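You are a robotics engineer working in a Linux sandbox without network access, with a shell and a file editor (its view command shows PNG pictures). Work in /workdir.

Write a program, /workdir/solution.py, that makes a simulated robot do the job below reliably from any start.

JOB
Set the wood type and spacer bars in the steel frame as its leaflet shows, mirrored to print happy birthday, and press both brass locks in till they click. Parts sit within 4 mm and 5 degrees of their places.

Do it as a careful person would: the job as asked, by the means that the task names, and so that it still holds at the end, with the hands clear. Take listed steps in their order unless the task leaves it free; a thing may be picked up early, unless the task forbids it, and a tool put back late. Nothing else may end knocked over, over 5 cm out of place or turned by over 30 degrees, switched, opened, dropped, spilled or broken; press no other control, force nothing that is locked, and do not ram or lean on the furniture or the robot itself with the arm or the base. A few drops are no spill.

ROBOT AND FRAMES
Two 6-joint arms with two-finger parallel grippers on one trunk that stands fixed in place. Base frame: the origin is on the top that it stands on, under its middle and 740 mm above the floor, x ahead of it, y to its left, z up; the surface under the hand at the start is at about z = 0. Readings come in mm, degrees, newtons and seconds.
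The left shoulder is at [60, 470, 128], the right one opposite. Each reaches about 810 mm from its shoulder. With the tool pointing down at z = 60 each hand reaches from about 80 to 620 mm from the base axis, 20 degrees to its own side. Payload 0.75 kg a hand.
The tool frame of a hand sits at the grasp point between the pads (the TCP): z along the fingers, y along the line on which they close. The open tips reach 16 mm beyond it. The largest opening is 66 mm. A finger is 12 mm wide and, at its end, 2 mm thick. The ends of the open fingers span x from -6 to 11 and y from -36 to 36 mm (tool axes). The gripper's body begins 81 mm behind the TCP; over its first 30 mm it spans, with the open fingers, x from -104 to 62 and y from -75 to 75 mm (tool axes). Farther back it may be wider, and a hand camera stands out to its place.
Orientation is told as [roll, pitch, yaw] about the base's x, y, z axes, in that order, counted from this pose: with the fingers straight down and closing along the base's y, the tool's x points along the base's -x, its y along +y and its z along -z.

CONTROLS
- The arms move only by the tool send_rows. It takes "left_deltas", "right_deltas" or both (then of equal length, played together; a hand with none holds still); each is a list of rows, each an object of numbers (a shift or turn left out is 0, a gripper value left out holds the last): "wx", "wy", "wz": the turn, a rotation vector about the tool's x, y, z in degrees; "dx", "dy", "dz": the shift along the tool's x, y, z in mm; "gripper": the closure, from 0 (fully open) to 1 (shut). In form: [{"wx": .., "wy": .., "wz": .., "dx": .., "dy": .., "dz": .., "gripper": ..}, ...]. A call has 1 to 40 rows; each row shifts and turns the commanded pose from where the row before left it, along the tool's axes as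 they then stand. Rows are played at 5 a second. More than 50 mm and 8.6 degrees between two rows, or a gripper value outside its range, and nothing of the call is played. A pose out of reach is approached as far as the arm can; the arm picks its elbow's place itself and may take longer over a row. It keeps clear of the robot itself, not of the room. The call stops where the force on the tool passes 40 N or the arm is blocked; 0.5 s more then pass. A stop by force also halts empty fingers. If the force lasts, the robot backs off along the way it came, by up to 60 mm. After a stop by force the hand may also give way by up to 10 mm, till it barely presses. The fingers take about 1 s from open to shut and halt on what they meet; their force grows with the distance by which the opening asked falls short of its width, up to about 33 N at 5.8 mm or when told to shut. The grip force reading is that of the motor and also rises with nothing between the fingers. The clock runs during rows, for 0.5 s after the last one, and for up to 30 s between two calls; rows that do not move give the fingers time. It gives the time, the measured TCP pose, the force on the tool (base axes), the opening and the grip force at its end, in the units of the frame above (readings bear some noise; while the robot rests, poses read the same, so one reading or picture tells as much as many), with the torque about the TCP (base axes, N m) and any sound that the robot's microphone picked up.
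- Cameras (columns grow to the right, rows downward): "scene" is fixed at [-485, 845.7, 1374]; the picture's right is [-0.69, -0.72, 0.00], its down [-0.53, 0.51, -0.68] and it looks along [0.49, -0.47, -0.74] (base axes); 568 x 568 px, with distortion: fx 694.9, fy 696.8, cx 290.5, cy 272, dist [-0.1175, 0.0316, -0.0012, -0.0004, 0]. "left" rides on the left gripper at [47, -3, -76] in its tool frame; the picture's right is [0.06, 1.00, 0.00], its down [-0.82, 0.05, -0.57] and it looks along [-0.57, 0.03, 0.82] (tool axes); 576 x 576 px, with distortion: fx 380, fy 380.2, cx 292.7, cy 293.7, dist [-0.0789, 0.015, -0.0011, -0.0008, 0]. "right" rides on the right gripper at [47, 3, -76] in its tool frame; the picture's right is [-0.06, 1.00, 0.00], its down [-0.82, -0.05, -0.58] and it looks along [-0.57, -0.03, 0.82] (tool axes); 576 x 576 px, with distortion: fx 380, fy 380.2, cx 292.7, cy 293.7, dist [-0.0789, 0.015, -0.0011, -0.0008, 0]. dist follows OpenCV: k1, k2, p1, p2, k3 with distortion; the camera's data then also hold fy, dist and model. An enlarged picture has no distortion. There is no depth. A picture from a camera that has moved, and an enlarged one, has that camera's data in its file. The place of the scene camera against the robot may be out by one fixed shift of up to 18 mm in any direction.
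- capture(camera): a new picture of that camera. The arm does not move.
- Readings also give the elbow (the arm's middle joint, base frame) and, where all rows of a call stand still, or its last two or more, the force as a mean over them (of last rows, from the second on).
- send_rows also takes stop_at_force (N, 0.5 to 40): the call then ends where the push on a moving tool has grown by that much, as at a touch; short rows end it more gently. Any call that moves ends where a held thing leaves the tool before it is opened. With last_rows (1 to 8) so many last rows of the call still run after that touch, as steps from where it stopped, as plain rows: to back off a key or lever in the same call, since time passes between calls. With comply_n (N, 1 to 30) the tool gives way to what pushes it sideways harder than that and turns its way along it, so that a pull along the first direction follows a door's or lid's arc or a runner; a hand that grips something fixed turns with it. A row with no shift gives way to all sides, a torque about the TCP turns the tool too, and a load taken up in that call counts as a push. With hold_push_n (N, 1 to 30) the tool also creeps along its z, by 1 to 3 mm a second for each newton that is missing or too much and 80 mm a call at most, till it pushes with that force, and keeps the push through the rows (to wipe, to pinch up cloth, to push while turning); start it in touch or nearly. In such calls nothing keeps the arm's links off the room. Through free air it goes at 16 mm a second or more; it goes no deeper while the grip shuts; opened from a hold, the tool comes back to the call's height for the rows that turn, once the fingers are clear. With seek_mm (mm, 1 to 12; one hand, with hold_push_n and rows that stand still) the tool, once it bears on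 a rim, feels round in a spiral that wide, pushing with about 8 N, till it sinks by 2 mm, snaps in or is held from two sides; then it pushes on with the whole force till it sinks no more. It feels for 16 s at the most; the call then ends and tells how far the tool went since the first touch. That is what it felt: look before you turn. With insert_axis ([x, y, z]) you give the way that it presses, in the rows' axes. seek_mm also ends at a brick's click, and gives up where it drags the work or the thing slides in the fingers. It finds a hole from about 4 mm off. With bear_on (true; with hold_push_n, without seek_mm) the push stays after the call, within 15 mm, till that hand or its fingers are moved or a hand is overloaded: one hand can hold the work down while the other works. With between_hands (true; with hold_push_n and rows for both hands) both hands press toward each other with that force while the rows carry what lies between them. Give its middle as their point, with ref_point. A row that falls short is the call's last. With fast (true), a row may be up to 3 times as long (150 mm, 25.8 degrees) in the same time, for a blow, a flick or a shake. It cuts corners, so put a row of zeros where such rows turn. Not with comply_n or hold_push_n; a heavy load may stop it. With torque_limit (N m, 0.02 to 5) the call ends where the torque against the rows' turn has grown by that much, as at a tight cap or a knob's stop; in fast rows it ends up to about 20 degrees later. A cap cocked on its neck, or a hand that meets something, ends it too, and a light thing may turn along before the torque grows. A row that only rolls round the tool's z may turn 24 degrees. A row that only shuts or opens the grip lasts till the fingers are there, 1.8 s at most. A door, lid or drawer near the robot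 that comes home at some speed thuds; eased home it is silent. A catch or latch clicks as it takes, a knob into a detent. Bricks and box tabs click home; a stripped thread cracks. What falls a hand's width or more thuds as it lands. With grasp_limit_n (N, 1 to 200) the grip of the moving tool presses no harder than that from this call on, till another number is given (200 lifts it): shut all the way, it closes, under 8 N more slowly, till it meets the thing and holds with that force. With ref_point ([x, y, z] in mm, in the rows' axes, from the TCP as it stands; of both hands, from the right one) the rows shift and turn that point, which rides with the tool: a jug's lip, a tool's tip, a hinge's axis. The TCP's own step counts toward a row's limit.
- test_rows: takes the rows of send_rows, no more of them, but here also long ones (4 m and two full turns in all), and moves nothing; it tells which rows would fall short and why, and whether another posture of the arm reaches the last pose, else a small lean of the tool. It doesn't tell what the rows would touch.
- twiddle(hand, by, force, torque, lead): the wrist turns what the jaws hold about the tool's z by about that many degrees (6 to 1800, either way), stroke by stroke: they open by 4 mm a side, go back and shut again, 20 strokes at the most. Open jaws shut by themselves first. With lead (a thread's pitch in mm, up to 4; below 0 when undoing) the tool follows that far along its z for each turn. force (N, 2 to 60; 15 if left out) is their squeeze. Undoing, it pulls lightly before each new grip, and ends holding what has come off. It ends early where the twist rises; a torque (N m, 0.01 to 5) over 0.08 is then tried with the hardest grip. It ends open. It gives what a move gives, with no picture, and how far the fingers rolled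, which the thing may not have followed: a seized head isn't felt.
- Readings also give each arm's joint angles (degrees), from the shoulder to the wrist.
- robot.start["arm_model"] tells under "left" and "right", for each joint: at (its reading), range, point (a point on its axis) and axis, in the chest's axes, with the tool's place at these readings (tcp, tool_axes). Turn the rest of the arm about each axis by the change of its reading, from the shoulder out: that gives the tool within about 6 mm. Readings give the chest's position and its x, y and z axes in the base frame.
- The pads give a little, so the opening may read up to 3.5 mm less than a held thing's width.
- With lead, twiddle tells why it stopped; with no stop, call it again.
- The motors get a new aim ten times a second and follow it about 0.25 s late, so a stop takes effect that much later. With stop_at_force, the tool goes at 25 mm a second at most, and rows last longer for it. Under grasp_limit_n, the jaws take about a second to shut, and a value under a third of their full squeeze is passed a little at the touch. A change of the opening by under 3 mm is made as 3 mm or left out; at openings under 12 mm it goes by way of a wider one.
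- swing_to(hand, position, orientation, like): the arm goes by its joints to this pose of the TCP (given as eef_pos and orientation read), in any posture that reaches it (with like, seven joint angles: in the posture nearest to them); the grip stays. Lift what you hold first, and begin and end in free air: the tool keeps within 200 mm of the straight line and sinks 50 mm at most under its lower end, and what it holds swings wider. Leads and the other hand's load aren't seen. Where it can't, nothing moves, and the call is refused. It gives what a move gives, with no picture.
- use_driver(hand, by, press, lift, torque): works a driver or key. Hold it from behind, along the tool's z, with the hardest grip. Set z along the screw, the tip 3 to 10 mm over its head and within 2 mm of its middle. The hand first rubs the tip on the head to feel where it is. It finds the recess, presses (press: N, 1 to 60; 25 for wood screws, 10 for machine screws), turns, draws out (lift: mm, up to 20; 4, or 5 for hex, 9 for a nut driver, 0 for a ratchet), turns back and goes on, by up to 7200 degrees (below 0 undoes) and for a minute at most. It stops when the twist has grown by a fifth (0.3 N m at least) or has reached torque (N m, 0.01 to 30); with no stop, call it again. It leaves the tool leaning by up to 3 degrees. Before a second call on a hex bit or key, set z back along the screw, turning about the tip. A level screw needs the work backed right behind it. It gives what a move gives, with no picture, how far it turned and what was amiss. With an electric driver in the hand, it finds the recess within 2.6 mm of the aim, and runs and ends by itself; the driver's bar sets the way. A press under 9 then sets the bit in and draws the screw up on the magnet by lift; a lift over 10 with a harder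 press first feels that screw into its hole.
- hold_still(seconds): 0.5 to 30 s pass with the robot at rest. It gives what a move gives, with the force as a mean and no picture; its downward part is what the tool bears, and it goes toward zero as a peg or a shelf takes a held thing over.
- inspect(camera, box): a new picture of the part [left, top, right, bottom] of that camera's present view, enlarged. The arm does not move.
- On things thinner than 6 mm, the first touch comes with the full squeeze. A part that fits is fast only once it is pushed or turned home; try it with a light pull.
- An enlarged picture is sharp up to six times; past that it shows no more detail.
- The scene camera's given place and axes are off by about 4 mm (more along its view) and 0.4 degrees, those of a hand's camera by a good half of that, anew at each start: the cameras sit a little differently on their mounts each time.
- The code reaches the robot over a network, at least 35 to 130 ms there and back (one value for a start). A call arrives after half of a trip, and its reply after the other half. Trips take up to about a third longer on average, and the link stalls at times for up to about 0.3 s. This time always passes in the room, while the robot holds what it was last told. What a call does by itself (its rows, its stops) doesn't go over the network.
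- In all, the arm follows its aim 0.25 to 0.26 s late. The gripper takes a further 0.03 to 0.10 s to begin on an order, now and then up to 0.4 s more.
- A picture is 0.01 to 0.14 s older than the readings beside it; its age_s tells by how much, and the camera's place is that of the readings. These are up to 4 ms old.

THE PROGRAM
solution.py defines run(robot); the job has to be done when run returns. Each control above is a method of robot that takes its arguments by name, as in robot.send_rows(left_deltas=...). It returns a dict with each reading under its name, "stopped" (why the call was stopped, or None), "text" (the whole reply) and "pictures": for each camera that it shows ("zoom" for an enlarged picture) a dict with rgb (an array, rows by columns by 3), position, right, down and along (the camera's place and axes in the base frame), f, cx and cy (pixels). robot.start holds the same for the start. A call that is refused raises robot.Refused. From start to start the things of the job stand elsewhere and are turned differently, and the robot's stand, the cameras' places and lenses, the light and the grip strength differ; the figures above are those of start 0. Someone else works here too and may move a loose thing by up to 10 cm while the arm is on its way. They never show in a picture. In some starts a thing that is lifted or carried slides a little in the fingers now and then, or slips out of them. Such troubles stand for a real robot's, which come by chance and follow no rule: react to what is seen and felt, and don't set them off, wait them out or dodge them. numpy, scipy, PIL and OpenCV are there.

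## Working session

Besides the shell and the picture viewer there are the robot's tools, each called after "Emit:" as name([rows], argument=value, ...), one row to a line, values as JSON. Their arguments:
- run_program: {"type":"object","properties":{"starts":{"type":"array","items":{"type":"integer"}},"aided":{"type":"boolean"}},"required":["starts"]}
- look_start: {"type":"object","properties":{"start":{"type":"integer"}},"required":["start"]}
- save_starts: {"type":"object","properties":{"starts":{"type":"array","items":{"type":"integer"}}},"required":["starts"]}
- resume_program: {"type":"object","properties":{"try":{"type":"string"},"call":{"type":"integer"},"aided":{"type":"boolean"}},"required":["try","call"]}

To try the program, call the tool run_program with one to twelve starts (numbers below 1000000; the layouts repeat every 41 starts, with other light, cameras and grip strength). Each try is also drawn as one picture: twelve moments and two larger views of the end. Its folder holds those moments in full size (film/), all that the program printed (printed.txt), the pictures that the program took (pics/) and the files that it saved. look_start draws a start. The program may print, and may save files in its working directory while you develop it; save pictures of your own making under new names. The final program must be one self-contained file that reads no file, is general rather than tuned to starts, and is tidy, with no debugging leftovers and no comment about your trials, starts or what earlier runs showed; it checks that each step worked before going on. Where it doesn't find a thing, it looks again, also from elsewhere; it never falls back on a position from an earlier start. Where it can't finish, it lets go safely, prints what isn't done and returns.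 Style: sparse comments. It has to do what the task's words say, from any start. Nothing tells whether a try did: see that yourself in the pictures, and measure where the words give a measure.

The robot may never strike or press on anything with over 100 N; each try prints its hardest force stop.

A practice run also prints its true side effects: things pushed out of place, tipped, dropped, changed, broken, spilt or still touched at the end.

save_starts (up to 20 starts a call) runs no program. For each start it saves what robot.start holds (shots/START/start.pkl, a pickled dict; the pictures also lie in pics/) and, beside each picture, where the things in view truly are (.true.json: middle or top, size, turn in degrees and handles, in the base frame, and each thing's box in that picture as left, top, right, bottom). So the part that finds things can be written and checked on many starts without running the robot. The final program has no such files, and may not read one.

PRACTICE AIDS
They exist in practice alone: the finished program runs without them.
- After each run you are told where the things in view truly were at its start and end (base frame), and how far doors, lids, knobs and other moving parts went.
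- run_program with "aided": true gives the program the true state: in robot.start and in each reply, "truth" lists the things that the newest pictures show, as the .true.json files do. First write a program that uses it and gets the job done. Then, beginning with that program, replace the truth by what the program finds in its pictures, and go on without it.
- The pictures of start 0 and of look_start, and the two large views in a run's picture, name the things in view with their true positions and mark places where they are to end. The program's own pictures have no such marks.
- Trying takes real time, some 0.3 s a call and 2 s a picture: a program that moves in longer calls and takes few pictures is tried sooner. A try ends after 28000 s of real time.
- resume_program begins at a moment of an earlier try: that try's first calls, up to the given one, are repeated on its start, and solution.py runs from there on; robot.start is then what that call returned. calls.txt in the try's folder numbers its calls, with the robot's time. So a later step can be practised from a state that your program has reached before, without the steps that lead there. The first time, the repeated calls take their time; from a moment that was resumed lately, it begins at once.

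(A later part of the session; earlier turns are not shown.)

```bash
cd /workdir/w; cat src/g_job.py
```

```text
SETBACK = 10.0
NUDGES = np.array([pose(Rz(a), (x, y, 0)) for x, y, a in grid(np.arange(-9, 9.1, 1.5), np.arange(-7.5, 7.6, 1.5), range(-20, 21, 5))])


def slots():
    """The leaflet's parts in order, with their poses in the frame; each row starts from the -y wall."""
    out, x = [], FAR
    for names in (["bar"], ROWS[0][::-1], ["bar"], ROWS[1][::-1], ["bar"]):
        y = -81.0 - (len(names) > 1)
        for part in (PARTS[name] for name in names):
            out.append(Thing(part, shift(x - part.half[0], y + part.half[1], FLOOR + part.half[2])))
            y += 2 * part.half[1]
        x -= 2 * part.half[0]
    lock = PARTS["lock"]
    return out + [Thing(lock, shift((NEAR + TEETH) / 2, s * np.mean(NOTCH), FLOOR + lock.half[2])) for s in (-1, 1)]


SLOTS = slots()
LAST_BAR = SLOTS[-3]


def error(thing):
    return untwist(inv(thing.slot.T) @ thing.T)


class Checker(Fetcher):
    """Looks into the frame, and takes out what lies there amiss."""

    def __init__(self, robot):
        super().__init__(robot)
        self.astray, self.unfelt = False, None
        self.missing, self.strays, self.clicked = [], [], []

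    def sight(self, arm):
        """A picture over the frame. Returns it with the frame's pose as this hand sees it, and updates the grip."""
        view = arm.view()
        others = self.set_parts() + ([self.check_grip(arm, view)] if arm.held else [])
        A = adjoint(inv(self.frame) @ view.T)
        fit = track(view, FRAME, self.frame, A @ arm.camera_doubt(arm.q) @ A.T + doubt(2, 2, 0.1, 0.01, 0.01, 0.7), others)
        if fit.quality < 0.45:
            self.astray = True
            raise Mishap("the frame is not where it was")
        self.frame = level(fit.T, SLAB)
        return view, fit.T

    def find_frame(self):
        arm = self.active
        for far, toward in ((300, EYE[2]), (330, np.array([-0.3, 0.3 * arm.side, 1]))):
            view = self.look(arm, self.frame[:3, 3], far, toward)
            fit = view and search_frame(view, self.frame[:2, 3])
            if fit and fit.quality > 0.45:
                self.frame, self.astray = level(fit.T, SLAB), False
                return

    def overlook(self, arm, x, y, z, R=None):
        """A picture from a hand pose over the frame, or from as near to it as the arm gets."""
        R = leaning(arm.side, 25) if R is None else R
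        poses = [self.frame @ pose(R, (x + d, y + arm.side * d, z)) for d in range(0, 100, 10)]
        self.travel(arm, next((T for T in poses if arm.reaches(T, 4) is not None), poses[-1]), 66)
        return self.sight(arm)

    def measure(self, view, F, thing):
        """Fits a set part anew. Tells whether it stands flat in the frame, or None if too little of it shows."""
        part, T = thing.part, F @ level(thing.T, thing.slot.p[2])
        if view.sees(apply(T, part.rim[0])).mean() < (0.5 if part.kind == "bar" else 0.8):
            return None
        if part.kind == "block":
            match, seen = view.letter_match(part, T @ NUDGES)
            match *= np.minimum(seen + 0.3, 1)
            if match.max() < 0.62:
                return False
            T = T @ NUDGES[match.argmax()]
        others = [Thing(t.part, F @ t.T).box for t in self.placed if t is not thing] + moved(F, FRAME.solids)
        fit = track(view, part, T, doubt(2, 2, 0.2, 0.3, 0.3, 3), others, 1.0 if part.kind == "block" else 2.0)
        thing.quality = fit.quality
        if fit.quality > 0.46:
            thing.T = inv(F) @ fit.T
        return bool(fit.quality > 0.46)

    def review(self, things):
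        """Measures set parts from high above, and from nearer where need be. Returns those that are amiss."""
        doubtful, amiss, spot = list(things), [], (-5, 0, 140)
        while doubtful:
            view, F = self.overlook(self.active, *spot)
            doubtful = [t for t in doubtful if not self.measure(view, F, t)]
            if doubtful and spot[:2] == tuple(doubtful[0].p[:2]):
                amiss.append(doubtful.pop(0))
            if doubtful:
                spot = (*doubtful[0].p[:2], 95)
        return amiss

    def row(self, slot=None):
        """The set parts in a slot's row; by default, in the row begun last."""
        return [t for t in self.placed if t.slot.p[0] == (slot or self.placed[-1].slot).p[0]]

    def verify(self, things):
        for thing in self.review([t for t in things if t not in self.clicked]):
            if thing.part.kind == "bar":
                self.unfelt = thing
            else:
                self.unset(thing)
            raise Mishap(f"the {thing.part.name} does not stand as it should")

    def unset(self, thing):
        """Gives up a set part, and the blocks set after it in its row."""
        later = self.placed[self.placed.index(thing) + 1:] if thing.part.kind == "block" else []
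        self.placed = [t for t in self.placed if t is not thing and t not in later]
        self.missing.append(thing.part)
        loose = [Thing(t.part, self.frame @ t.T, 150) for t in later]
        self.things += loose
        self.strays += loose

    def stray_in(self, view, F, part, near=None):
        """A part that lies anyhow in or on the frame, sought where its colour shows and no known thing accounts for that."""
        finder = Finder(view, F[:2, 3], 200, None)
        heights = np.full((finder.size,) * 2, SLAB, np.float32)
        for B, half in sorted(moved(self.frame, FRAME.solids) + self.set_parts(), key=lambda b: b[0][2, 3] + b[1][2]):
            top = corners((B, half - (1.5, 1.5, 0)))
            cv2.fillConvexPoly(heights, cv2.convexHull(np.round(top[:, :2] - finder.origin).astype(np.int32)), top[:, 2].max())

        def drop(T):
            ray = (T[:, :3, 3] - view.eye) / (T[:, 2:3, 3] - view.eye[2])
            middles = view.eye + ray[:, None] * (np.arange(SLAB + 6, SLAB + 60, 2)[:, None] - view.eye[2])
            P = middles[:, :, None] + (part.rim[0][::2] @ T[:, :3, :3].transpose(0, 2, 1))[:, None]
            free = (P[..., 2] > sample(heights, P[..., :2] - finder.origin, cv2.INTER_NEAREST) - 1.5).all(2)
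            T = T.copy()
            T[:, :3, 3] = middles[np.arange(len(T)), free.argmax(1)]
            return T

        if near is None:
            patch = (finder.maps[part.colour] > 0.1) * finder.outline(moved(F, [span(-112, 112, -128, 128, 0, RIM)])[0])
            sound = [Thing(t.part, F @ t.T) for t in self.placed if t.part.kind == part.kind and self.measure(view, F, t) is not False]
            for thing in sound + self.things:
                patch[cv2.dilate(finder.outline(thing.box), np.ones((5, 5))) > 0] = 0
            patch, seeds = cv2.GaussianBlur(patch.astype(np.float32), (0, 0), 7), []
            while patch.max() > 0.15 and len(seeds) < 4:
                seeds.append(np.array(np.unravel_index(patch.argmax(), patch.shape)[::-1]))
                cv2.circle(patch, seeds[-1].tolist(), 20, 0, -1)
        else:
            seeds = [np.round(finder.flat(near))]
        found = [finder.fallen(part, uv, drop) for uv in seeds]
        return max((t for t in found if t.strength > (0.4 if near is None else 0.25)), key=lambda t: t.score, default=None)

    def find_stray(self, part):
        arm = self.active
        stray = self.stray_in(*self.overlook(arm, -5, 0, 150), part)
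        if stray is None and self.look(arm, self.frame[:3, 3], 260, np.array([-0.35, 0.2 * arm.side, 1])):
            stray = self.stray_in(*self.sight(arm), part)
        if stray:
            self.things.append(stray)
            self.strays.append(stray)
        return stray

    def lifting(self, thing):
        obstacles = self.obstacles(thing)
        grasps = (grasp for least in (0.8, -1.5, -4) for grasp, _ in self.other_grasps(thing, obstacles, False, least))
        return next(filter(self.allowed, grasps), None)

    def clear_out(self):
        """Takes one step toward a frame that holds nothing but well set parts."""
        if self.missing:
            self.find_stray(self.missing[-1])
            self.missing.pop()
        else:
            stray = next((t for t in self.strays[::-1] if self.lifting(t)), None)
            if stray is None:
                raise Failure(f"the {self.strays[-1].part.name} lies amiss in the frame and cannot be gripped")
            grasp = self.lifting(stray)
            self.travel(grasp.arm, above(grasp.T, 60), 66)
            seen = self.stray_in(*self.sight(grasp.arm), stray.part, stray.p)
            self.strays.remove(stray)
            self.missing.append(stray.part)
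            if seen and seen.overlaps(stray):
                stray.T = seen.T
                grasp = self.lifting(stray)
            try:
                taken = seen and grasp and self.pick(grasp)
            finally:
                self.things = [t for t in self.things if t is not stray]
            if not taken:
                raise Mishap(f"the stray {stray.part.name} was not caught")
            self.missing.pop()
            grasp.tries = 3
            self.put_aside(grasp.arm)
        if not self.missing and not self.strays:
            self.verify(self.row())


class Job(Checker):
    def lower(self, arm, P, ways, free_height=26):
        """Takes the held part along poses given as (x, y, z, roll, yaw) from P, feeling its way. Returns where it got to."""

        def hand(F, x, y, z, roll=0, yaw=0):
            return F @ P @ pose(Rz(yaw) @ Rx(roll), (x, y, z)) @ arm.held.G

        x, y, z, *turns = ways[0]
        self.travel(arm, hand(self.frame, x, y, max(z, free_height) + 14, *turns))
        _, F = self.sight(arm)
        arm.settle([hand(F, x, y, max(z, free_height), *turns)])
        for way in ways:
            arm.glide([hand(F, *way)], 6 if way is ways[0] else 3, touching=True)
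            reached = (inv(F @ P) @ arm.T @ inv(arm.held.G))[:3, 3]
            if reached[2] > max(way[2], 0) + 10:
                raise Mishap(f"the {arm.held.part.name} does not go down")
        return reached

    def leave(self, arm, slot, P):
        """Lets go of a part in the frame, and looks whether it and its row stand as they should."""
        thing = Thing(slot.part, level(P, slot.p[2]), slot=slot)
        self.placed.append(thing)
        self.unfelt = thing if slot.part.kind == "bar" else None
        self.let_go(arm, 7)
        view, F = self.sight(arm)
        if slot.part.kind != "bar":
            self.verify([t for t in self.row(slot) if self.measure(view, F, t) is False or t is thing and not t.quality])
        elif slot is not LAST_BAR and self.measure(view, F, thing) and thing.quality > 0.68:
            self.unfelt = None

    def set_block(self, arm, slot):
        row, P = self.row(slot), shift(-SETBACK) @ slot.T
        gap = float(np.clip(error(row[-1])[1], 0, 10)) if row else 0
        if slot.p[1] + slot.part.half[1] > 78:
            ways = [(0, 5 + gap, 14), (0, -3, 14), (0, -1.5, -2.5)]
        else:
            ways = [(0, 6 + gap, 2.5), (0, -3, 2), (0, -2, -2.5)]
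        reached = self.lower(arm, P, ways)
        if reached[2] > 5.5:
            raise Mishap(f"the {slot.part.name} does not go down")
        self.leave(arm, slot, P @ shift(*reached))

    def set_bar(self, arm, slot):
        """The far end goes in first and against the wall. The last bar leaves no room for a finger, so its near end drops."""
        s = arm.side
        if slot is LAST_BAR:
            P, ways = slot.T, [(-6, 4, 30, 8, 1.5), (-6, 4, 19, 8, 1.5), (1, 4, 18, 8, 1.5), (1, 4, 12, 8, 1), (1.5, -7, 12, 8, 0)]
        else:
            x = min([FAR] + [t.p[0] - t.part.half[0] for t in self.placed]) - SETBACK - slot.part.half[0]
            P, ways = shift(x, 0, slot.p[2]), [(0, 4, 10, 5, 0), (0, -4, 9.5, 5, 0), (0, -2, -2, 0, 0)]
        reached = self.lower(arm, P, [np.multiply(way, (1, s, 1, s, s)) for way in ways], 38 if slot is LAST_BAR else 32)
        if reached[2] > max(ways[-1][2], 0) + 5.5 or s * reached[1] < -4.5:
            raise Mishap("the bar does not go in")
        self.leave(arm, slot, P @ shift(reached[0]))

    def set_lock(self, arm, slot):
        s = arm.side
        ways = [(-3, 4, 10.5, 9), (4, 4, 9, 9), (3, 4, 3.5, 9), (3, -5, 2.5, 9), (2, -4, 0, 3), (0.5, -1.5, -2.5, 0)]
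        self.lower(arm, slot.T, [np.multiply(way, (1, s, 1, s)) for way in ways], 28)
        self.leave(arm, slot, slot.T)

    def poking(self, arm, point):
        """How an arm's shut fingers have to lean to push at a point of the frame with their tips, if it can."""
        for cost, (lean, roll) in enumerate(((18, 20), (18, 32), (12, 38), (6, 38), (0, 38))):
            T = pose(Rx(-roll * arm.side) @ Ry(-lean) @ DOWN, point) @ shift(1.5, 0, -16)
            if all(arm.reaches(self.frame @ shift(*d) @ T, 4) is not None for d in ((0, 0, -10), (0, 0, 30), (26, 0, 0))):
                return max(cost, 2), T
        return 99, None

    def stroke(self, strokes, prefer=None):
        """Draws the shut fingertips from each start along its way, lifting them in between. Returns their heights at the ends."""
        todo, heights = list(strokes), []
        while todo:
            costs = {arm: [self.poking(arm, start)[0] for start, _ in todo] for arm in self.arms}
            arm = min(self.arms, key=lambda a: (costs[a][0], sum(costs[a]), a is not (prefer or self.active)))
            if costs[arm][0] == 99:
                raise Failure("the set parts are out of reach")
            batch = [todo.pop(0) for _ in itertools.takewhile(lambda cost: cost <= costs[arm][0], costs[arm])]
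            _, F = self.overlook(arm, *batch[0][0][:2], 100, Rx(-20 * arm.side) @ DOWN)
            path = [0]
            for start, way in batch:
                tip, lift = self.poking(arm, start)[1], max(38 - start[2], 5)
                arm.settle(path + [F @ above(tip, lift)], 3)
                arm.glide([F @ tip, F @ shift(*way) @ tip], 4, touching=True)
                here = inv(F) @ arm.T
                heights.append(apply(here, fingers(0))[:, 2].min())
                back = shift(*-4 * unit(np.array(way, float))) @ here
                path = [F @ back, F @ above(back, tip[2, 3] + lift - back[2, 3])]
            arm.glide(path + [above(path[-1], 15), 66], 8)
        return heights

    def seat(self, bar):
        """Feels whether both ends of a bar are down, and coaxes them in if not."""
        x, top = bar.p[0], FLOOR + 2 * bar.part.half[2]
        for _ in range(4):
            sides = self.active.side, -self.active.side
            heights = np.array(self.stroke([((x + 4, 50 * s, top + 24), (0, 0, -28)) for s in sides])) - top
            if np.abs(heights).max() < 4.5:
                self.unfelt = None
                return
            if heights.min() < -4.5 or heights.max() > 16:
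                break
            s = sides[heights.argmax()]
            self.stroke([((x - 22, y * s, RIM + 3.5), (19, 0, 0)) for y in (72, -72)])
            self.stroke([((x + 4, 93 * s, top + 4), (0, -16 * s, 0))], self.arms[s < 0])
        self.unfelt = None
        self.unset(bar)
        raise Mishap("a bar does not lie as it should")

    def close_up(self):
        """Pushes the row or bar set last, and all ahead of it, against the far wall."""
        front = self.row()
        for beyond in (6, 8, 11):
            behind = [t for t in front[::-1] if error(t)[0] < -1.7]
            if not behind:
                return
            self.stroke([((t.p[0] - t.part.half[0] - 6, t.p[1], FLOOR + (6 if t.part.kind == "bar" else 15)),
                          (6 - error(t)[0] + beyond, 0, 0)) for t in behind])
            for thing in self.placed:
                thing.T = shift(-error(thing)[0]) @ thing.T if thing in behind or thing not in front else thing.T
            self.verify(front)
        if min(error(t)[0] for t in front) < -3:
            raise Mishap("the set parts do not close up")

    def press(self, lock):
        """Presses on a lock with the shut fingers, harder and harder till it clicks."""
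        top = (*lock.p[:2], FLOOR + 2 * lock.part.half[2])
        arms = sorted(self.arms, key=lambda a: -a.side * apply(self.frame, lock.p)[1])
        for arm, lean in itertools.product(arms, (0, 8, 16)):
            tip = pose(Ry(lean) @ Rz(90 * arm.side) @ Ry(8) @ DOWN, top) @ shift(-3.5, 0, -16)
            if all(arm.reaches(self.frame @ above(tip, z), 5) is not None for z in (-35, 70)):
                break
        self.travel(arm, self.frame @ above(tip, 70), 66)
        _, F = self.sight(arm)
        arm.settle([0, F @ above(tip, 16)])
        before = arm.clicks
        for depth in (12, 20, 27, 33):
            arm.glide([F @ above(tip, -depth)], 4, touching=True)
            raised = (inv(F) @ arm.T - tip)[2, 3] > 5
            if arm.clicks > before or raised:
                break
        if arm.clicks > before:
            self.clicked.append(lock)
        arm.glide([F @ above(tip, 10), F @ above(tip, 30), 66, F @ above(tip, 70)], 8)
        if lock not in self.clicked:
            lock.tries += 1
            if raised or lock.tries > 1:
                self.unset(lock)
            raise Mishap("a lock does not click")

    def advance(self):
        slot = next((s for s in SLOTS if all(t.slot is not s for t in self.placed)), None)
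        if self.slab is None:
            self.explore()
        elif self.missing or self.strays:
            self.clear_out()
        elif self.unfelt:
            self.seat(self.unfelt)
        elif slot is None:
            self.press(next(t for t in self.placed[-2:] if t not in self.clicked))
        else:
            if self.placed and not self.active.held and (slot is LAST_BAR or slot.part.kind == "block" and not self.row(slot)):
                self.close_up()
            arm = self.fetch(slot.part.name, self.frame @ slot.T)
            if arm:
                dict(block=self.set_block, bar=self.set_bar, lock=self.set_lock)[slot.part.kind](arm, slot)
            elif not self.find_stray(slot.part):
                raise Failure(f"no {slot.part.name} could be found and taken")

    def rise(self):
        arm = self.active
        clear = above(arm.T, 85 - arm.T[2, 3])
        if arm.T[2, 3] < 80 and arm.reaches(clear) is not None:
            arm.glide([clear], 8)

    def recover(self):
        arm = self.active
        self.rise()
        if self.astray:
            self.find_frame()
        if arm.held:
            arm.held.tries += 1
            if arm.held.rest is not None or arm.held.tries > 1:
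                self.put_aside(arm)
                self.verify([] if self.missing or self.strays else self.row())
        if arm.lost:
            lost, arm.lost, known = arm.lost, None, list(self.things)
            self.missing.append(lost.part)
            self.search_near(lost.p)
            new = [t for t in self.things if t.part.kind == lost.part.kind and t.strength > 0.6 and not any(t.overlaps(k) for k in known)]
            if new and distance(lost.p, moved(self.frame, [span(-82, 82, -98, 98, 0, 300)])[0]) > 25:
                self.missing.pop()

    def work(self):
        troubled, mishaps = False, 0
        while len(self.clicked) < 2:
            try:
                if troubled:
                    self.recover()
                troubled = False
                self.advance()
            except Mishap as mishap:
                troubled, mishaps = True, mishaps + 1
                print("Trying again:", mishap)
                if mishaps > 20:
                    raise Failure(mishap)

    def withdraw(self):
        """Leaves the hands empty and clear."""
        for _ in range(3):
            with contextlib.suppress(Mishap, Failure):
                self.rise()
                if self.active.held:
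                    self.put_aside(self.active)
                    self.rise()
                return

    def shortcomings(self):
        """What is not done, after a last look at the frame."""
        out = [f"the {s.part.name} is not set" for s in SLOTS if all(t.slot is not s for t in self.placed)]
        out += ["a lock has not clicked"] * (2 - len(self.clicked))
        try:
            amiss = self.review(self.placed)
        except Mishap as mishap:
            return out + [f"the last check failed: {mishap}"]
        amiss += [t for t in self.placed if t not in amiss and (norm(error(t)[:2]) > 4 or abs(error(t)[5]) > 5)]
        return out + [f"the {t.part.name} looks out of place" for t in amiss]


def run(robot):
    job = Job(robot)
    try:
        job.work()
    except Exception as reason:
        print("Stopped:", reason)
    job.withdraw()
    left = job.shortcomings()
    print("Not done: " + "; ".join(left) if left else "The type is set and both locks have clicked.")
```

```bash
cd /workdir/w; cat src/a_geom.py src/b_shapes.py src/c_view.py
```

```text
import contextlib
import copy
import itertools

import cv2
import numpy as np
from numpy.lib.stride_tricks import sliding_window_view
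from numpy.linalg import inv, norm
from scipy.spatial.transform import Rotation

cv2.setNumThreads(1)


class Failure(Exception):
    """The job cannot be finished."""


class Mishap(Exception):
    """A step went wrong and is to be tried again."""


def Rx(deg):
    c, s = np.cos(np.radians(deg)), np.sin(np.radians(deg))
    return np.array([[1, 0, 0], [0, c, -s], [0, s, c]])


def Ry(deg):
    c, s = np.cos(np.radians(deg)), np.sin(np.radians(deg))
    return np.array([[c, 0, s], [0, 1, 0], [-s, 0, c]])


def Rz(deg):
    c, s = np.cos(np.radians(deg)), np.sin(np.radians(deg))
    return np.array([[c, -s, 0], [s, c, 0], [0, 0, 1]])


EYE = np.eye(3)
DOWN = np.diag([-1.0, 1.0, -1.0])


def pose(R=EYE, p=(0, 0, 0)):
    T = np.eye(4)
    T[:3, :3], T[:3, 3] = R, p
    return T


def shift(x=0, y=0, z=0):
    return pose(EYE, (x, y, z))


def apply(T, P):
    return np.asarray(P, float) @ T[:3, :3].T + T[:3, 3]


def turn(deg):
    return cv2.Rodrigues(np.radians(np.asarray(deg, float)))[0]


def twist(v):
    return pose(turn(v[3:]), v[:3])


def untwist(T):
    return np.r_[T[:3, 3], Rotation.from_matrix(T[:3, :3]).as_rotvec(degrees=True)]


def heading(T):
    return np.degrees(np.arctan2(T[1, 0] - T[0, 1], T[0, 0] + T[1, 1]))


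def level(T, z):
    return pose(Rz(heading(T)), (*T[:2, 3], z))


def unit(v):
    return v / (norm(v, axis=-1, keepdims=True) + 1e-12)


def angle(a, b):
    return np.degrees(np.arccos(np.clip(unit(a) @ unit(b), -1, 1)))


def span(x0, x1, y0, y1, z0, z1):
    """A box as (pose, half sizes)."""
    return shift((x0 + x1) / 2, (y0 + y1) / 2, (z0 + z1) / 2), np.abs([x1 - x0, y1 - y0, z1 - z0]) / 2


def moved(T, boxes):
    return [(T @ B, half) for B, half in boxes]


def grid(*axes):
    return np.array(list(itertools.product(*axes)), float)


CORNERS = grid(*[(-1, 1)] * 3)


def corners(box):
    return apply(box[0], CORNERS * box[1])


def distance(P, box):
    """Signed distance of points from a box."""
    d = np.abs((P - box[0][:3, 3]) @ box[0][:3, :3]) - box[1]
    return norm(np.maximum(d, 0), axis=-1) + np.minimum(d.max(-1), 0)


def hidden(P, eye, boxes):
    out = np.zeros(len(P), bool)
    for T, half in boxes:
        a = (P - T[:3, 3]) @ T[:3, :3]
        d = (eye - P) @ T[:3, :3] + 1e-9
        t1, t2 = (0.15 - half - a) / d, (half - 0.15 - a) / d
        near, far = np.minimum(t1, t2).max(1), np.maximum(t1, t2).min(1)
        out |= (near < far) & (far > 0) & (near < 1)
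    return out


def along(segments, step):
    """Points and directions sampled along line segments."""
    P, D = [], []
    for a, b in np.asarray(segments, float):
        n = max(1, round(norm(b - a) / step))
        P.append(a + np.outer((np.arange(n) + 0.5) / n, b - a))
        D.append(np.tile(unit(b - a), (n, 1)))
    return np.vstack(P), np.vstack(D)




# Measures in mm. A part's x runs up its letter, its z out of its face; its origin is the body's middle.
ROWS = (("flower", "Y", "P", "P", "A", "H", "flower"), ("Y", "A", "D", "H", "T", "R", "I", "B"))
WIDTHS = dict(flower=28, H=22, A=24, P=20, Y=20, B=21, I=12, R=22, T=19, D=22)
SLAB = 9.0
FLOOR, RIM = 5.0, 15.0
FAR, SIDE, TEETH, NEAR, NOTCH = 66.7, 82.0, -54.7, -68.8, (17.0, 63.0)
OUTER = (80.6, 96.0)
WOOD, INK, BRASS, ORANGE = range(8, 12)


def bowl(stem, tip, top, bottom):
    r = min((top - bottom) / 2, 8.5)
    a = np.radians(np.arange(0, 181, 12))
    arc = np.column_stack([tip + r * (1 - np.sin(a)), np.where(a < np.pi / 2, top - r, bottom + r) + r * np.cos(a)])
    return [(stem, top), *arc, (stem, bottom)]


def stem(u):
    return [(u, -18), (u, 18)]


GLYPHS = dict(
    H=[stem(-7.1), stem(7.1), [(-7, 0), (7, 0)]],
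    I=[stem(0)],
    T=[stem(0), [(-9, 12.6), (9, 12.6)]],
    Y=[[(-7, 18), (0, -2), (7, 18)], [(0, -2), (0, -18)]],
    A=[[(-8.5, -18), (0, 16), (8.5, -18)], [(-5, -6.2), (5, -6.2)]],
    P=[stem(6), bowl(6, -5.7, 12.6, -1.6)],
    R=[stem(7), bowl(7, -6.7, 12.6, -0.5), [(-0.3, -0.5), (-7.7, -18)]],
    B=[stem(6.5), bowl(6.5, -5.5, 12.6, 0.6), bowl(6.5, -6.5, 0.6, -12.6)],
    D=[stem(7), bowl(7, -7, 12.6, -12.6)],
)


def ink_of(name, half, k=8):
    """The dark marks on a part's face, drawn at k pixels per mm as seen from above."""
    mid = np.array([half[1], half[0]]) * k
    im = np.zeros((2 * mid[::-1]).astype(int) + 1, np.uint8)

    def px(uv):
        return np.round(mid + np.multiply(uv, (k, -k))).astype(np.int32)

    if name == "flower":
        for r, size, a in [(0, 2.7, 0)] + [(7.1, 3.15, np.radians(30 + 60 * i)) for i in range(6)]:
            cv2.circle(im, px((r * np.cos(a), r * np.sin(a))).tolist(), round(size * k), 1, -1)
    elif name in GLYPHS:
        cv2.polylines(im, [px(line) for line in GLYPHS[name]], False, 1, round(3.7 * k))
        im[:5 * k // 2] = im[-5 * k // 2:] = im[:, :2 * k] = im[:, -2 * k:] = 0
    return im, lambda p: ((mid - p) / k)[..., ::-1]


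class Shape:
    """A thing's edges (points P, directions D) and its solid boxes."""

    def __init__(self, segments, solids, step):
        self.P, self.D = along(segments, step)
        self.solids = solids


class Part(Shape):
    def __init__(self, name, size, relief, colour):
        self.name, self.half, self.colour = name, np.array(size) / 2, colour
        self.kind = name if name in ("bar", "lock") else "block"
        self.twofold = name in ("flower", "H", "I", "bar", "lock")
        self.bulk = shift(z=relief / 2), self.half + (0, 0, relief / 2)
        ends = CORNERS * self.half
        segments = [(a, b) for a, b in itertools.combinations(ends, 2) if (a != b).sum() == 1]
        super().__init__(segments, [(shift(), self.half)], 4 if name == "bar" else 2)
        self.rim = along(segments, 8 if name == "bar" else 4)
        self.body = len(self.P)
        ink, to_mm = ink_of(name, self.half)
        top = self.half[2] + relief
        for c in cv2.findContours(ink, cv2.RETR_LIST, cv2.CHAIN_APPROX_NONE)[0]:
            xy = to_mm(c[:, 0])
            d = np.roll(xy, -5, 0) - np.roll(xy, 5, 0)
            keep = [i for i in range(8, len(xy), 20) if norm(d[i]) > 1.1]
            self.P = np.vstack([self.P, np.column_stack([xy[keep], np.full(len(keep), top)])])
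            self.D = np.vstack([self.D, np.column_stack([unit(d[keep]), np.zeros(len(keep))])])
        spots = []
        for axis, s in itertools.product(range(3), (-1, 1)):
            if (axis, s) == (2, 1) and ink.any():
                continue
            grids = [np.linspace(-h + 2.5, h - 2.5, max(2, round(h / 4))) for h in self.half]
            grids[axis] = [s * self.half[axis]]
            face = list(itertools.product(*grids))
            spots += [(*p, *(s * EYE[axis]), 4 * self.half.prod() / self.half[axis] / len(face), colour) for p in face]
        for area, z, kind, least in ((ink, top, INK, 9), (1 - ink, top - relief / 3, colour, 11)) if ink.any() else ():
            depth = cv2.distanceTransform(np.pad(area, 1), cv2.DIST_L2, 3)[1:-1, 1:-1]
            found = []
            while depth.max() >= min(least, 1.2 * 8 * relief + 1):
                v, u = np.unravel_index(depth.argmax(), depth.shape)
                found.append(to_mm(np.array([u, v])))
                cv2.circle(depth, (int(u), int(v)), 30, 0, -1)
            spots += [(*p, z, 0, 0, 1, area.sum() / 64 / len(found), kind) for p in found]
        self.spots = np.array(spots)
        uv = grid(*(np.arange(12, n - 8, 10) for n in ink.shape[::-1])).astype(int)
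        self.pattern = cv2.blur(ink.astype(np.float32), (7, 7))[uv[:, 1], uv[:, 0]]
        self.face = np.column_stack([to_mm(uv), np.full(len(uv), top)])

    def drop(self, R):
        """How far the part reaches below its origin when turned by R."""
        return -corners((pose(R) @ self.bulk[0], self.bulk[1]))[:, 2].min()


def frame_shape():
    (X, Y), (n0, n1) = OUTER, NOTCH
    half = [(FAR, SIDE), (TEETH, SIDE), (TEETH, n1), (NEAR, n1), (NEAR, n0), (TEETH, n0)]
    inner = half + [(x, -y) for x, y in half[::-1]]
    segments = []
    for ring, low in (([(X, Y), (X, -Y), (-X, -Y), (-X, Y)], 0), (inner, FLOOR)):
        segments += [((*a, z), (*b, z)) for a, b in zip(ring, ring[1:] + ring[:1]) for z in (low, RIM)]
    walls = [(FAR, X, -Y, Y), (-X, NEAR, -Y, Y), (-X, X, SIDE, Y), (-X, X, -Y, -SIDE),
             (-X, TEETH, -n0, n0), (-X, TEETH, n1, Y), (-X, TEETH, -Y, -n1)]
    return Shape(segments, [span(*w, 0, RIM) for w in walls] + [span(-X, X, -Y, Y, 0, FLOOR)], 4)


def finger_shape(opening, length=45):
    segments = []
    for s in (-1, 1):
        y, z = s * opening / 2, 16 - length
        back = y + s * 0.04 * length
        segments += [((-1.5, y, 16), (8.6, y, 16)), ((-1.5, y, 16), (-1.5 - 0.17 * length, back, z)),
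                     ((8.6, y + s * 1.5, 16), (8.6 + 0.24 * length, y + s * (1.5 + 0.32 * length), z))]
    return Shape(segments, [], 1.5)


FRAME = frame_shape()
PARTS = {name: Part(name, (34, w, 20), 3, WOOD) for name, w in WIDTHS.items()}
PARTS["bar"] = Part("bar", (17, 162, 15), 0, ORANGE)
PARTS["lock"] = Part("lock", (13, 45, 22), 0, BRASS)


def finger_points(opening, grow=0.0):
    """The corners of the two fingers in the tool frame."""
    out = []
    for s in (-1, 1):
        out.append(np.array([(x, s * (opening / 2 + y), 16 - d)
                             for d in (-grow, 85) for x in (-1.5 - grow - 0.17 * d, 8.6 + grow + 0.24 * d)
                             for y in (0.04 * d - grow, 1.5 + grow + 0.32 * d)]))
    return out


def sample(im, uv, mode=cv2.INTER_LINEAR):
    flat = uv.reshape(-1, uv.shape[-2], 2).astype(np.float32)
    return cv2.remap(im, flat, None, mode).reshape(uv.shape[:-1] + im.shape[2:])


class View:
    """An undistorted picture and the pose T of its camera."""

    def __init__(self, pic, T):
        self.T, self.f, self.c = T, pic["f"], np.array([pic["cx"], pic["cy"]])
        self.K = np.array([[self.f, 0, self.c[0]], [0, self.f, self.c[1]], [0, 0, 1]])
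        lens = self.K.copy()
        lens[1, 1] = pic.get("fy", self.f)
        self.rgb = cv2.undistort(np.ascontiguousarray(pic["rgb"]), lens, np.array(pic.get("dist", [0.0] * 5)), None, self.K)
        self.log = cv2.GaussianBlur(np.log(self.rgb.astype(np.float32) + 25), (0, 0), 0.7)
        self.free = self.all()

    def all(self):
        return np.pad(np.ones(np.subtract(self.rgb.shape[:2], 6), np.uint8), 3)

    def unmasked(self):
        view = copy.copy(self)
        view.free = self.all()
        return view

    @property
    def eye(self):
        return self.T[:3, 3]

    def pixels(self, Pc):
        return Pc[..., :2] / np.maximum(Pc[..., 2:], 5) * self.f + self.c

    def project(self, P):
        return self.pixels(apply(inv(self.T), P))

    def cover(self, mask, P, value=0):
        """Paints over the hull of some points."""
        Pc = apply(inv(self.T), P)
        front, back = Pc[Pc[:, 2] >= 6], Pc[Pc[:, 2] < 6]
        cuts = [a + (b - a) * (a[2] - 6) / (a[2] - b[2]) for a in front for b in back]
        if len(front):
            cv2.fillConvexPoly(mask, cv2.convexHull(np.round(self.pixels(np.array([*front, *cuts]))).astype(np.int32)), value)

    def sees(self, P):
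        return sample(self.free, self.project(P)[None], cv2.INTER_NEAREST)[0] > 0

    def letter_match(self, part, T):
        """How well a block's face shows its letter at each of the poses T, and how much of it shows."""
        uv = self.project(part.face @ T[:, :3, :3].transpose(0, 2, 1) + T[:, None, :3, 3])
        seen = sample(self.free, uv, cv2.INTER_NEAREST)
        a, b = (unit(seen * (m - ((m * seen).sum(1) / (seen.sum(1) + 1e-6))[:, None]))
                for m in (sample(self.log, uv) @ (-2, 0, 1), part.pattern))
        return (a * b).sum(1), seen.mean(1)

    def edge_offsets(self, uv, t, sigma):
        """How far from each point, across its edge, the picture has an edge, and how clear that is."""
        n = t[:, ::-1] * (1, -1)
        s = np.arange(-int(2 * sigma) - 2, int(2 * sigma) + 2.1, 0.5)
        Q = uv[:, None] + n[:, None] * s[:, None]
        line = sum(sample(self.log, Q + t[:, None] * k) for k in (-1.5, 0, 1.5)) / 3
        free = sample(self.free, Q, cv2.INTER_NEAREST)
        G = norm(line[:, 4:] - line[:, :-4], axis=2)
        a, b, c = G[:, :-2], G[:, 1:-1], G[:, 2:]
        peak = np.tanh(b / 0.25) * (b >= a) * (b > c) * free[:, 5:-1] * free[:, 1:-5]
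        k = (peak * np.exp(-0.5 * (s[3:-3] / sigma) ** 2)).argmax(1)
        a, b, c, peak = (m[np.arange(len(k)), k] for m in (a, b, c, peak))
        return n, s[3:-3][k] + 0.25 * (a - c) / np.minimum(a - 2 * b + c, -1e-6) * (peak > 0), peak

    def fit(self, shape, T, cov, sigmas=(4, 2.5, 1.5, 1), others=(), mean=None):
        """Moves a shape from T onto the picture's edges; cov is the doubt of mean, in the shape's axes."""
        mean, prior = T if mean is None else mean, inv(cov)
        seen = ~hidden(shape.P, apply(inv(T), self.eye), shape.solids) & ~hidden(apply(T, shape.P), self.eye, others)
        seen &= self.sees(apply(T, shape.P))
        P, D = shape.P[seen], shape.D[seen]
        if len(P) < 8:
            return Fit(T, np.zeros((6, 6)), seen, np.zeros(len(P)))
        for sigma in sigmas:
            M = inv(self.T) @ T
            Pc = apply(M, P)
            uv = self.pixels(Pc)
            n, r, clear = self.edge_offsets(uv, unit(self.pixels(Pc + 0.5 * D @ M[:3, :3].T) - uv), sigma)
            g = (np.column_stack([n, -(n * Pc[:, :2]).sum(1) / Pc[:, 2]]) * self.f / Pc[:, 2:]) @ M[:3, :3]
            J = np.hstack([g, np.radians(np.cross(P, g))])
            pull, x = prior @ untwist(inv(mean) @ T), np.zeros(6)
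            for _ in range(4):
                w = clear * np.exp(-0.5 * (r / sigma) ** 2) / (1 + (2 * (r - J @ x) / sigma) ** 2) / sigma ** 2
                info = J.T @ (J * w[:, None])
                x = np.linalg.solve(info + prior, J.T @ (w * r) - pull)
            T = T @ twist(x)
        return Fit(T, info, seen, clear * np.exp(-0.5 * ((r - J @ x) / sigma) ** 2))


class Fit:
    def __init__(self, T, info, seen, match):
        self.T, self.info, self.seen, self.match = T, info, seen, match
        self.quality = match.sum() / (len(match) + 5)


def doubt(*sigmas):
    return np.diag(np.square(np.array(sigmas, float)))


class Plan:
    """A view laid out flat on the level z around a centre, with maps of its edges by direction."""

    def __init__(self, view, centre, z, reach, mm):
        self.view, self.z, self.mm = view, z, mm
        self.size = 2 * int(reach / mm) + 1
        self.origin = np.asarray(centre[:2], float) - mm * (self.size // 2)
        W = inv(view.T)
        self.H = view.K @ np.column_stack([W[:3, 0] * mm, W[:3, 1] * mm, apply(W, (*self.origin, z))])
        blur = 0.4 * mm * view.f / norm(view.eye - (*centre[:2], z))
        self.free = self.warp(view.free, cv2.INTER_NEAREST)
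        soft = cv2.GaussianBlur(self.warp(cv2.GaussianBlur(view.log, (0, 0), blur)), (0, 0), 0.7)
        gx, gy = cv2.Sobel(soft, -1, 1, 0) / 8, cv2.Sobel(soft, -1, 0, 1) / 8
        xx, xy, yy = ((a * b).sum(2) for a, b in ((gx, gx), (gx, gy), (gy, gy)))
        clear = np.tanh(np.sqrt(xx + yy) / 0.07) * cv2.erode(self.free, np.ones((3, 3))) / (xx + yy + 1e-9)
        self.maps = []
        for a in np.arange(8) * np.pi / 4:
            agree = np.maximum((xx - yy) * np.cos(a) + 2 * xy * np.sin(a), 0) * clear
            self.maps.append(agree.astype(np.float32))

    def warp(self, im, mode=cv2.INTER_LINEAR):
        return cv2.warpPerspective(im, self.H, (self.size,) * 2, flags=mode | cv2.WARP_INVERSE_MAP)

    def flat(self, P):
        eye = self.view.eye
        xy = eye[:2] + (P[..., :2] - eye[:2]) * (self.z - eye[2]) / (P[..., 2:] - eye[2])
        return (xy - self.origin) / self.mm

    def edges(self, P, D):
        """Places and map numbers of edge points."""
        uv = self.flat(P)
        t = self.flat(P + D) - uv
        return uv, np.round(np.arctan2(t[..., 0], -t[..., 1]) / (np.pi / 8)).astype(int) % 8


def search_frame(view, guess, reach=130):
    """The frame's pose in a view whose camera pose is still rough."""
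    plan = Plan(view, guess, SLAB + RIM, reach + 150, 2.0)
    maps = [cv2.GaussianBlur(m, (0, 0), 0.8) for m in plan.maps]
    n, found = int(reach / 2), []
    for yaw, z in itertools.product(range(-20, 21, 4), (-15, 0, 15)):
        T = pose(Rz(yaw), (*guess[:2], SLAB + z))
        keep = ~hidden(FRAME.P, apply(inv(T), view.eye), FRAME.solids)
        uv, k = plan.edges(apply(T, FRAME.P[keep][::2]), FRAME.D[keep][::2] @ T[:3, :3].T)
        uv = np.clip(np.round(uv).astype(int), n, plan.size - n - 1)
        score = sum(maps[c][v - n:v + n + 1, u - n:u + n + 1] for (u, v), c in zip(uv, k)) / len(k)
        i, j = np.unravel_index(score.argmax(), score.shape)
        found.append((score.max(), shift(2 * (j - n), 2 * (i - n)) @ T))
    fits = []
    for _, T in sorted(found, key=lambda f: -f[0])[:6]:
        for sigmas in ((6, 5, 4, 3), (3, 2, 1.5, 1, 1)):
            fit = view.fit(FRAME, T, doubt(20, 20, 20, 5, 5, 5), sigmas)
            T = fit.T
        fits.append(fit)
    return max(fits, key=lambda f: f.match.sum())


def track(view, shape, T, cov, others=(), spread=2.0):
    """A shape's pose in a view, near T."""
    starts = spread * np.array([(0, 0, 0), (1, 1, 0), (1, -1, 0), (-1, 1, 0), (-1, -1, 0), (0, 0, 1), (0, 0, -1)])
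    sigmas = max(3, spread * view.f / norm(view.eye - T[:3, 3])), 3, 2, 1.5, 1
    fits = [view.fit(shape, T @ shift(*d), cov, sigmas, others, T) for d in starts]
    return max(fits, key=lambda f: f.match.sum())
```

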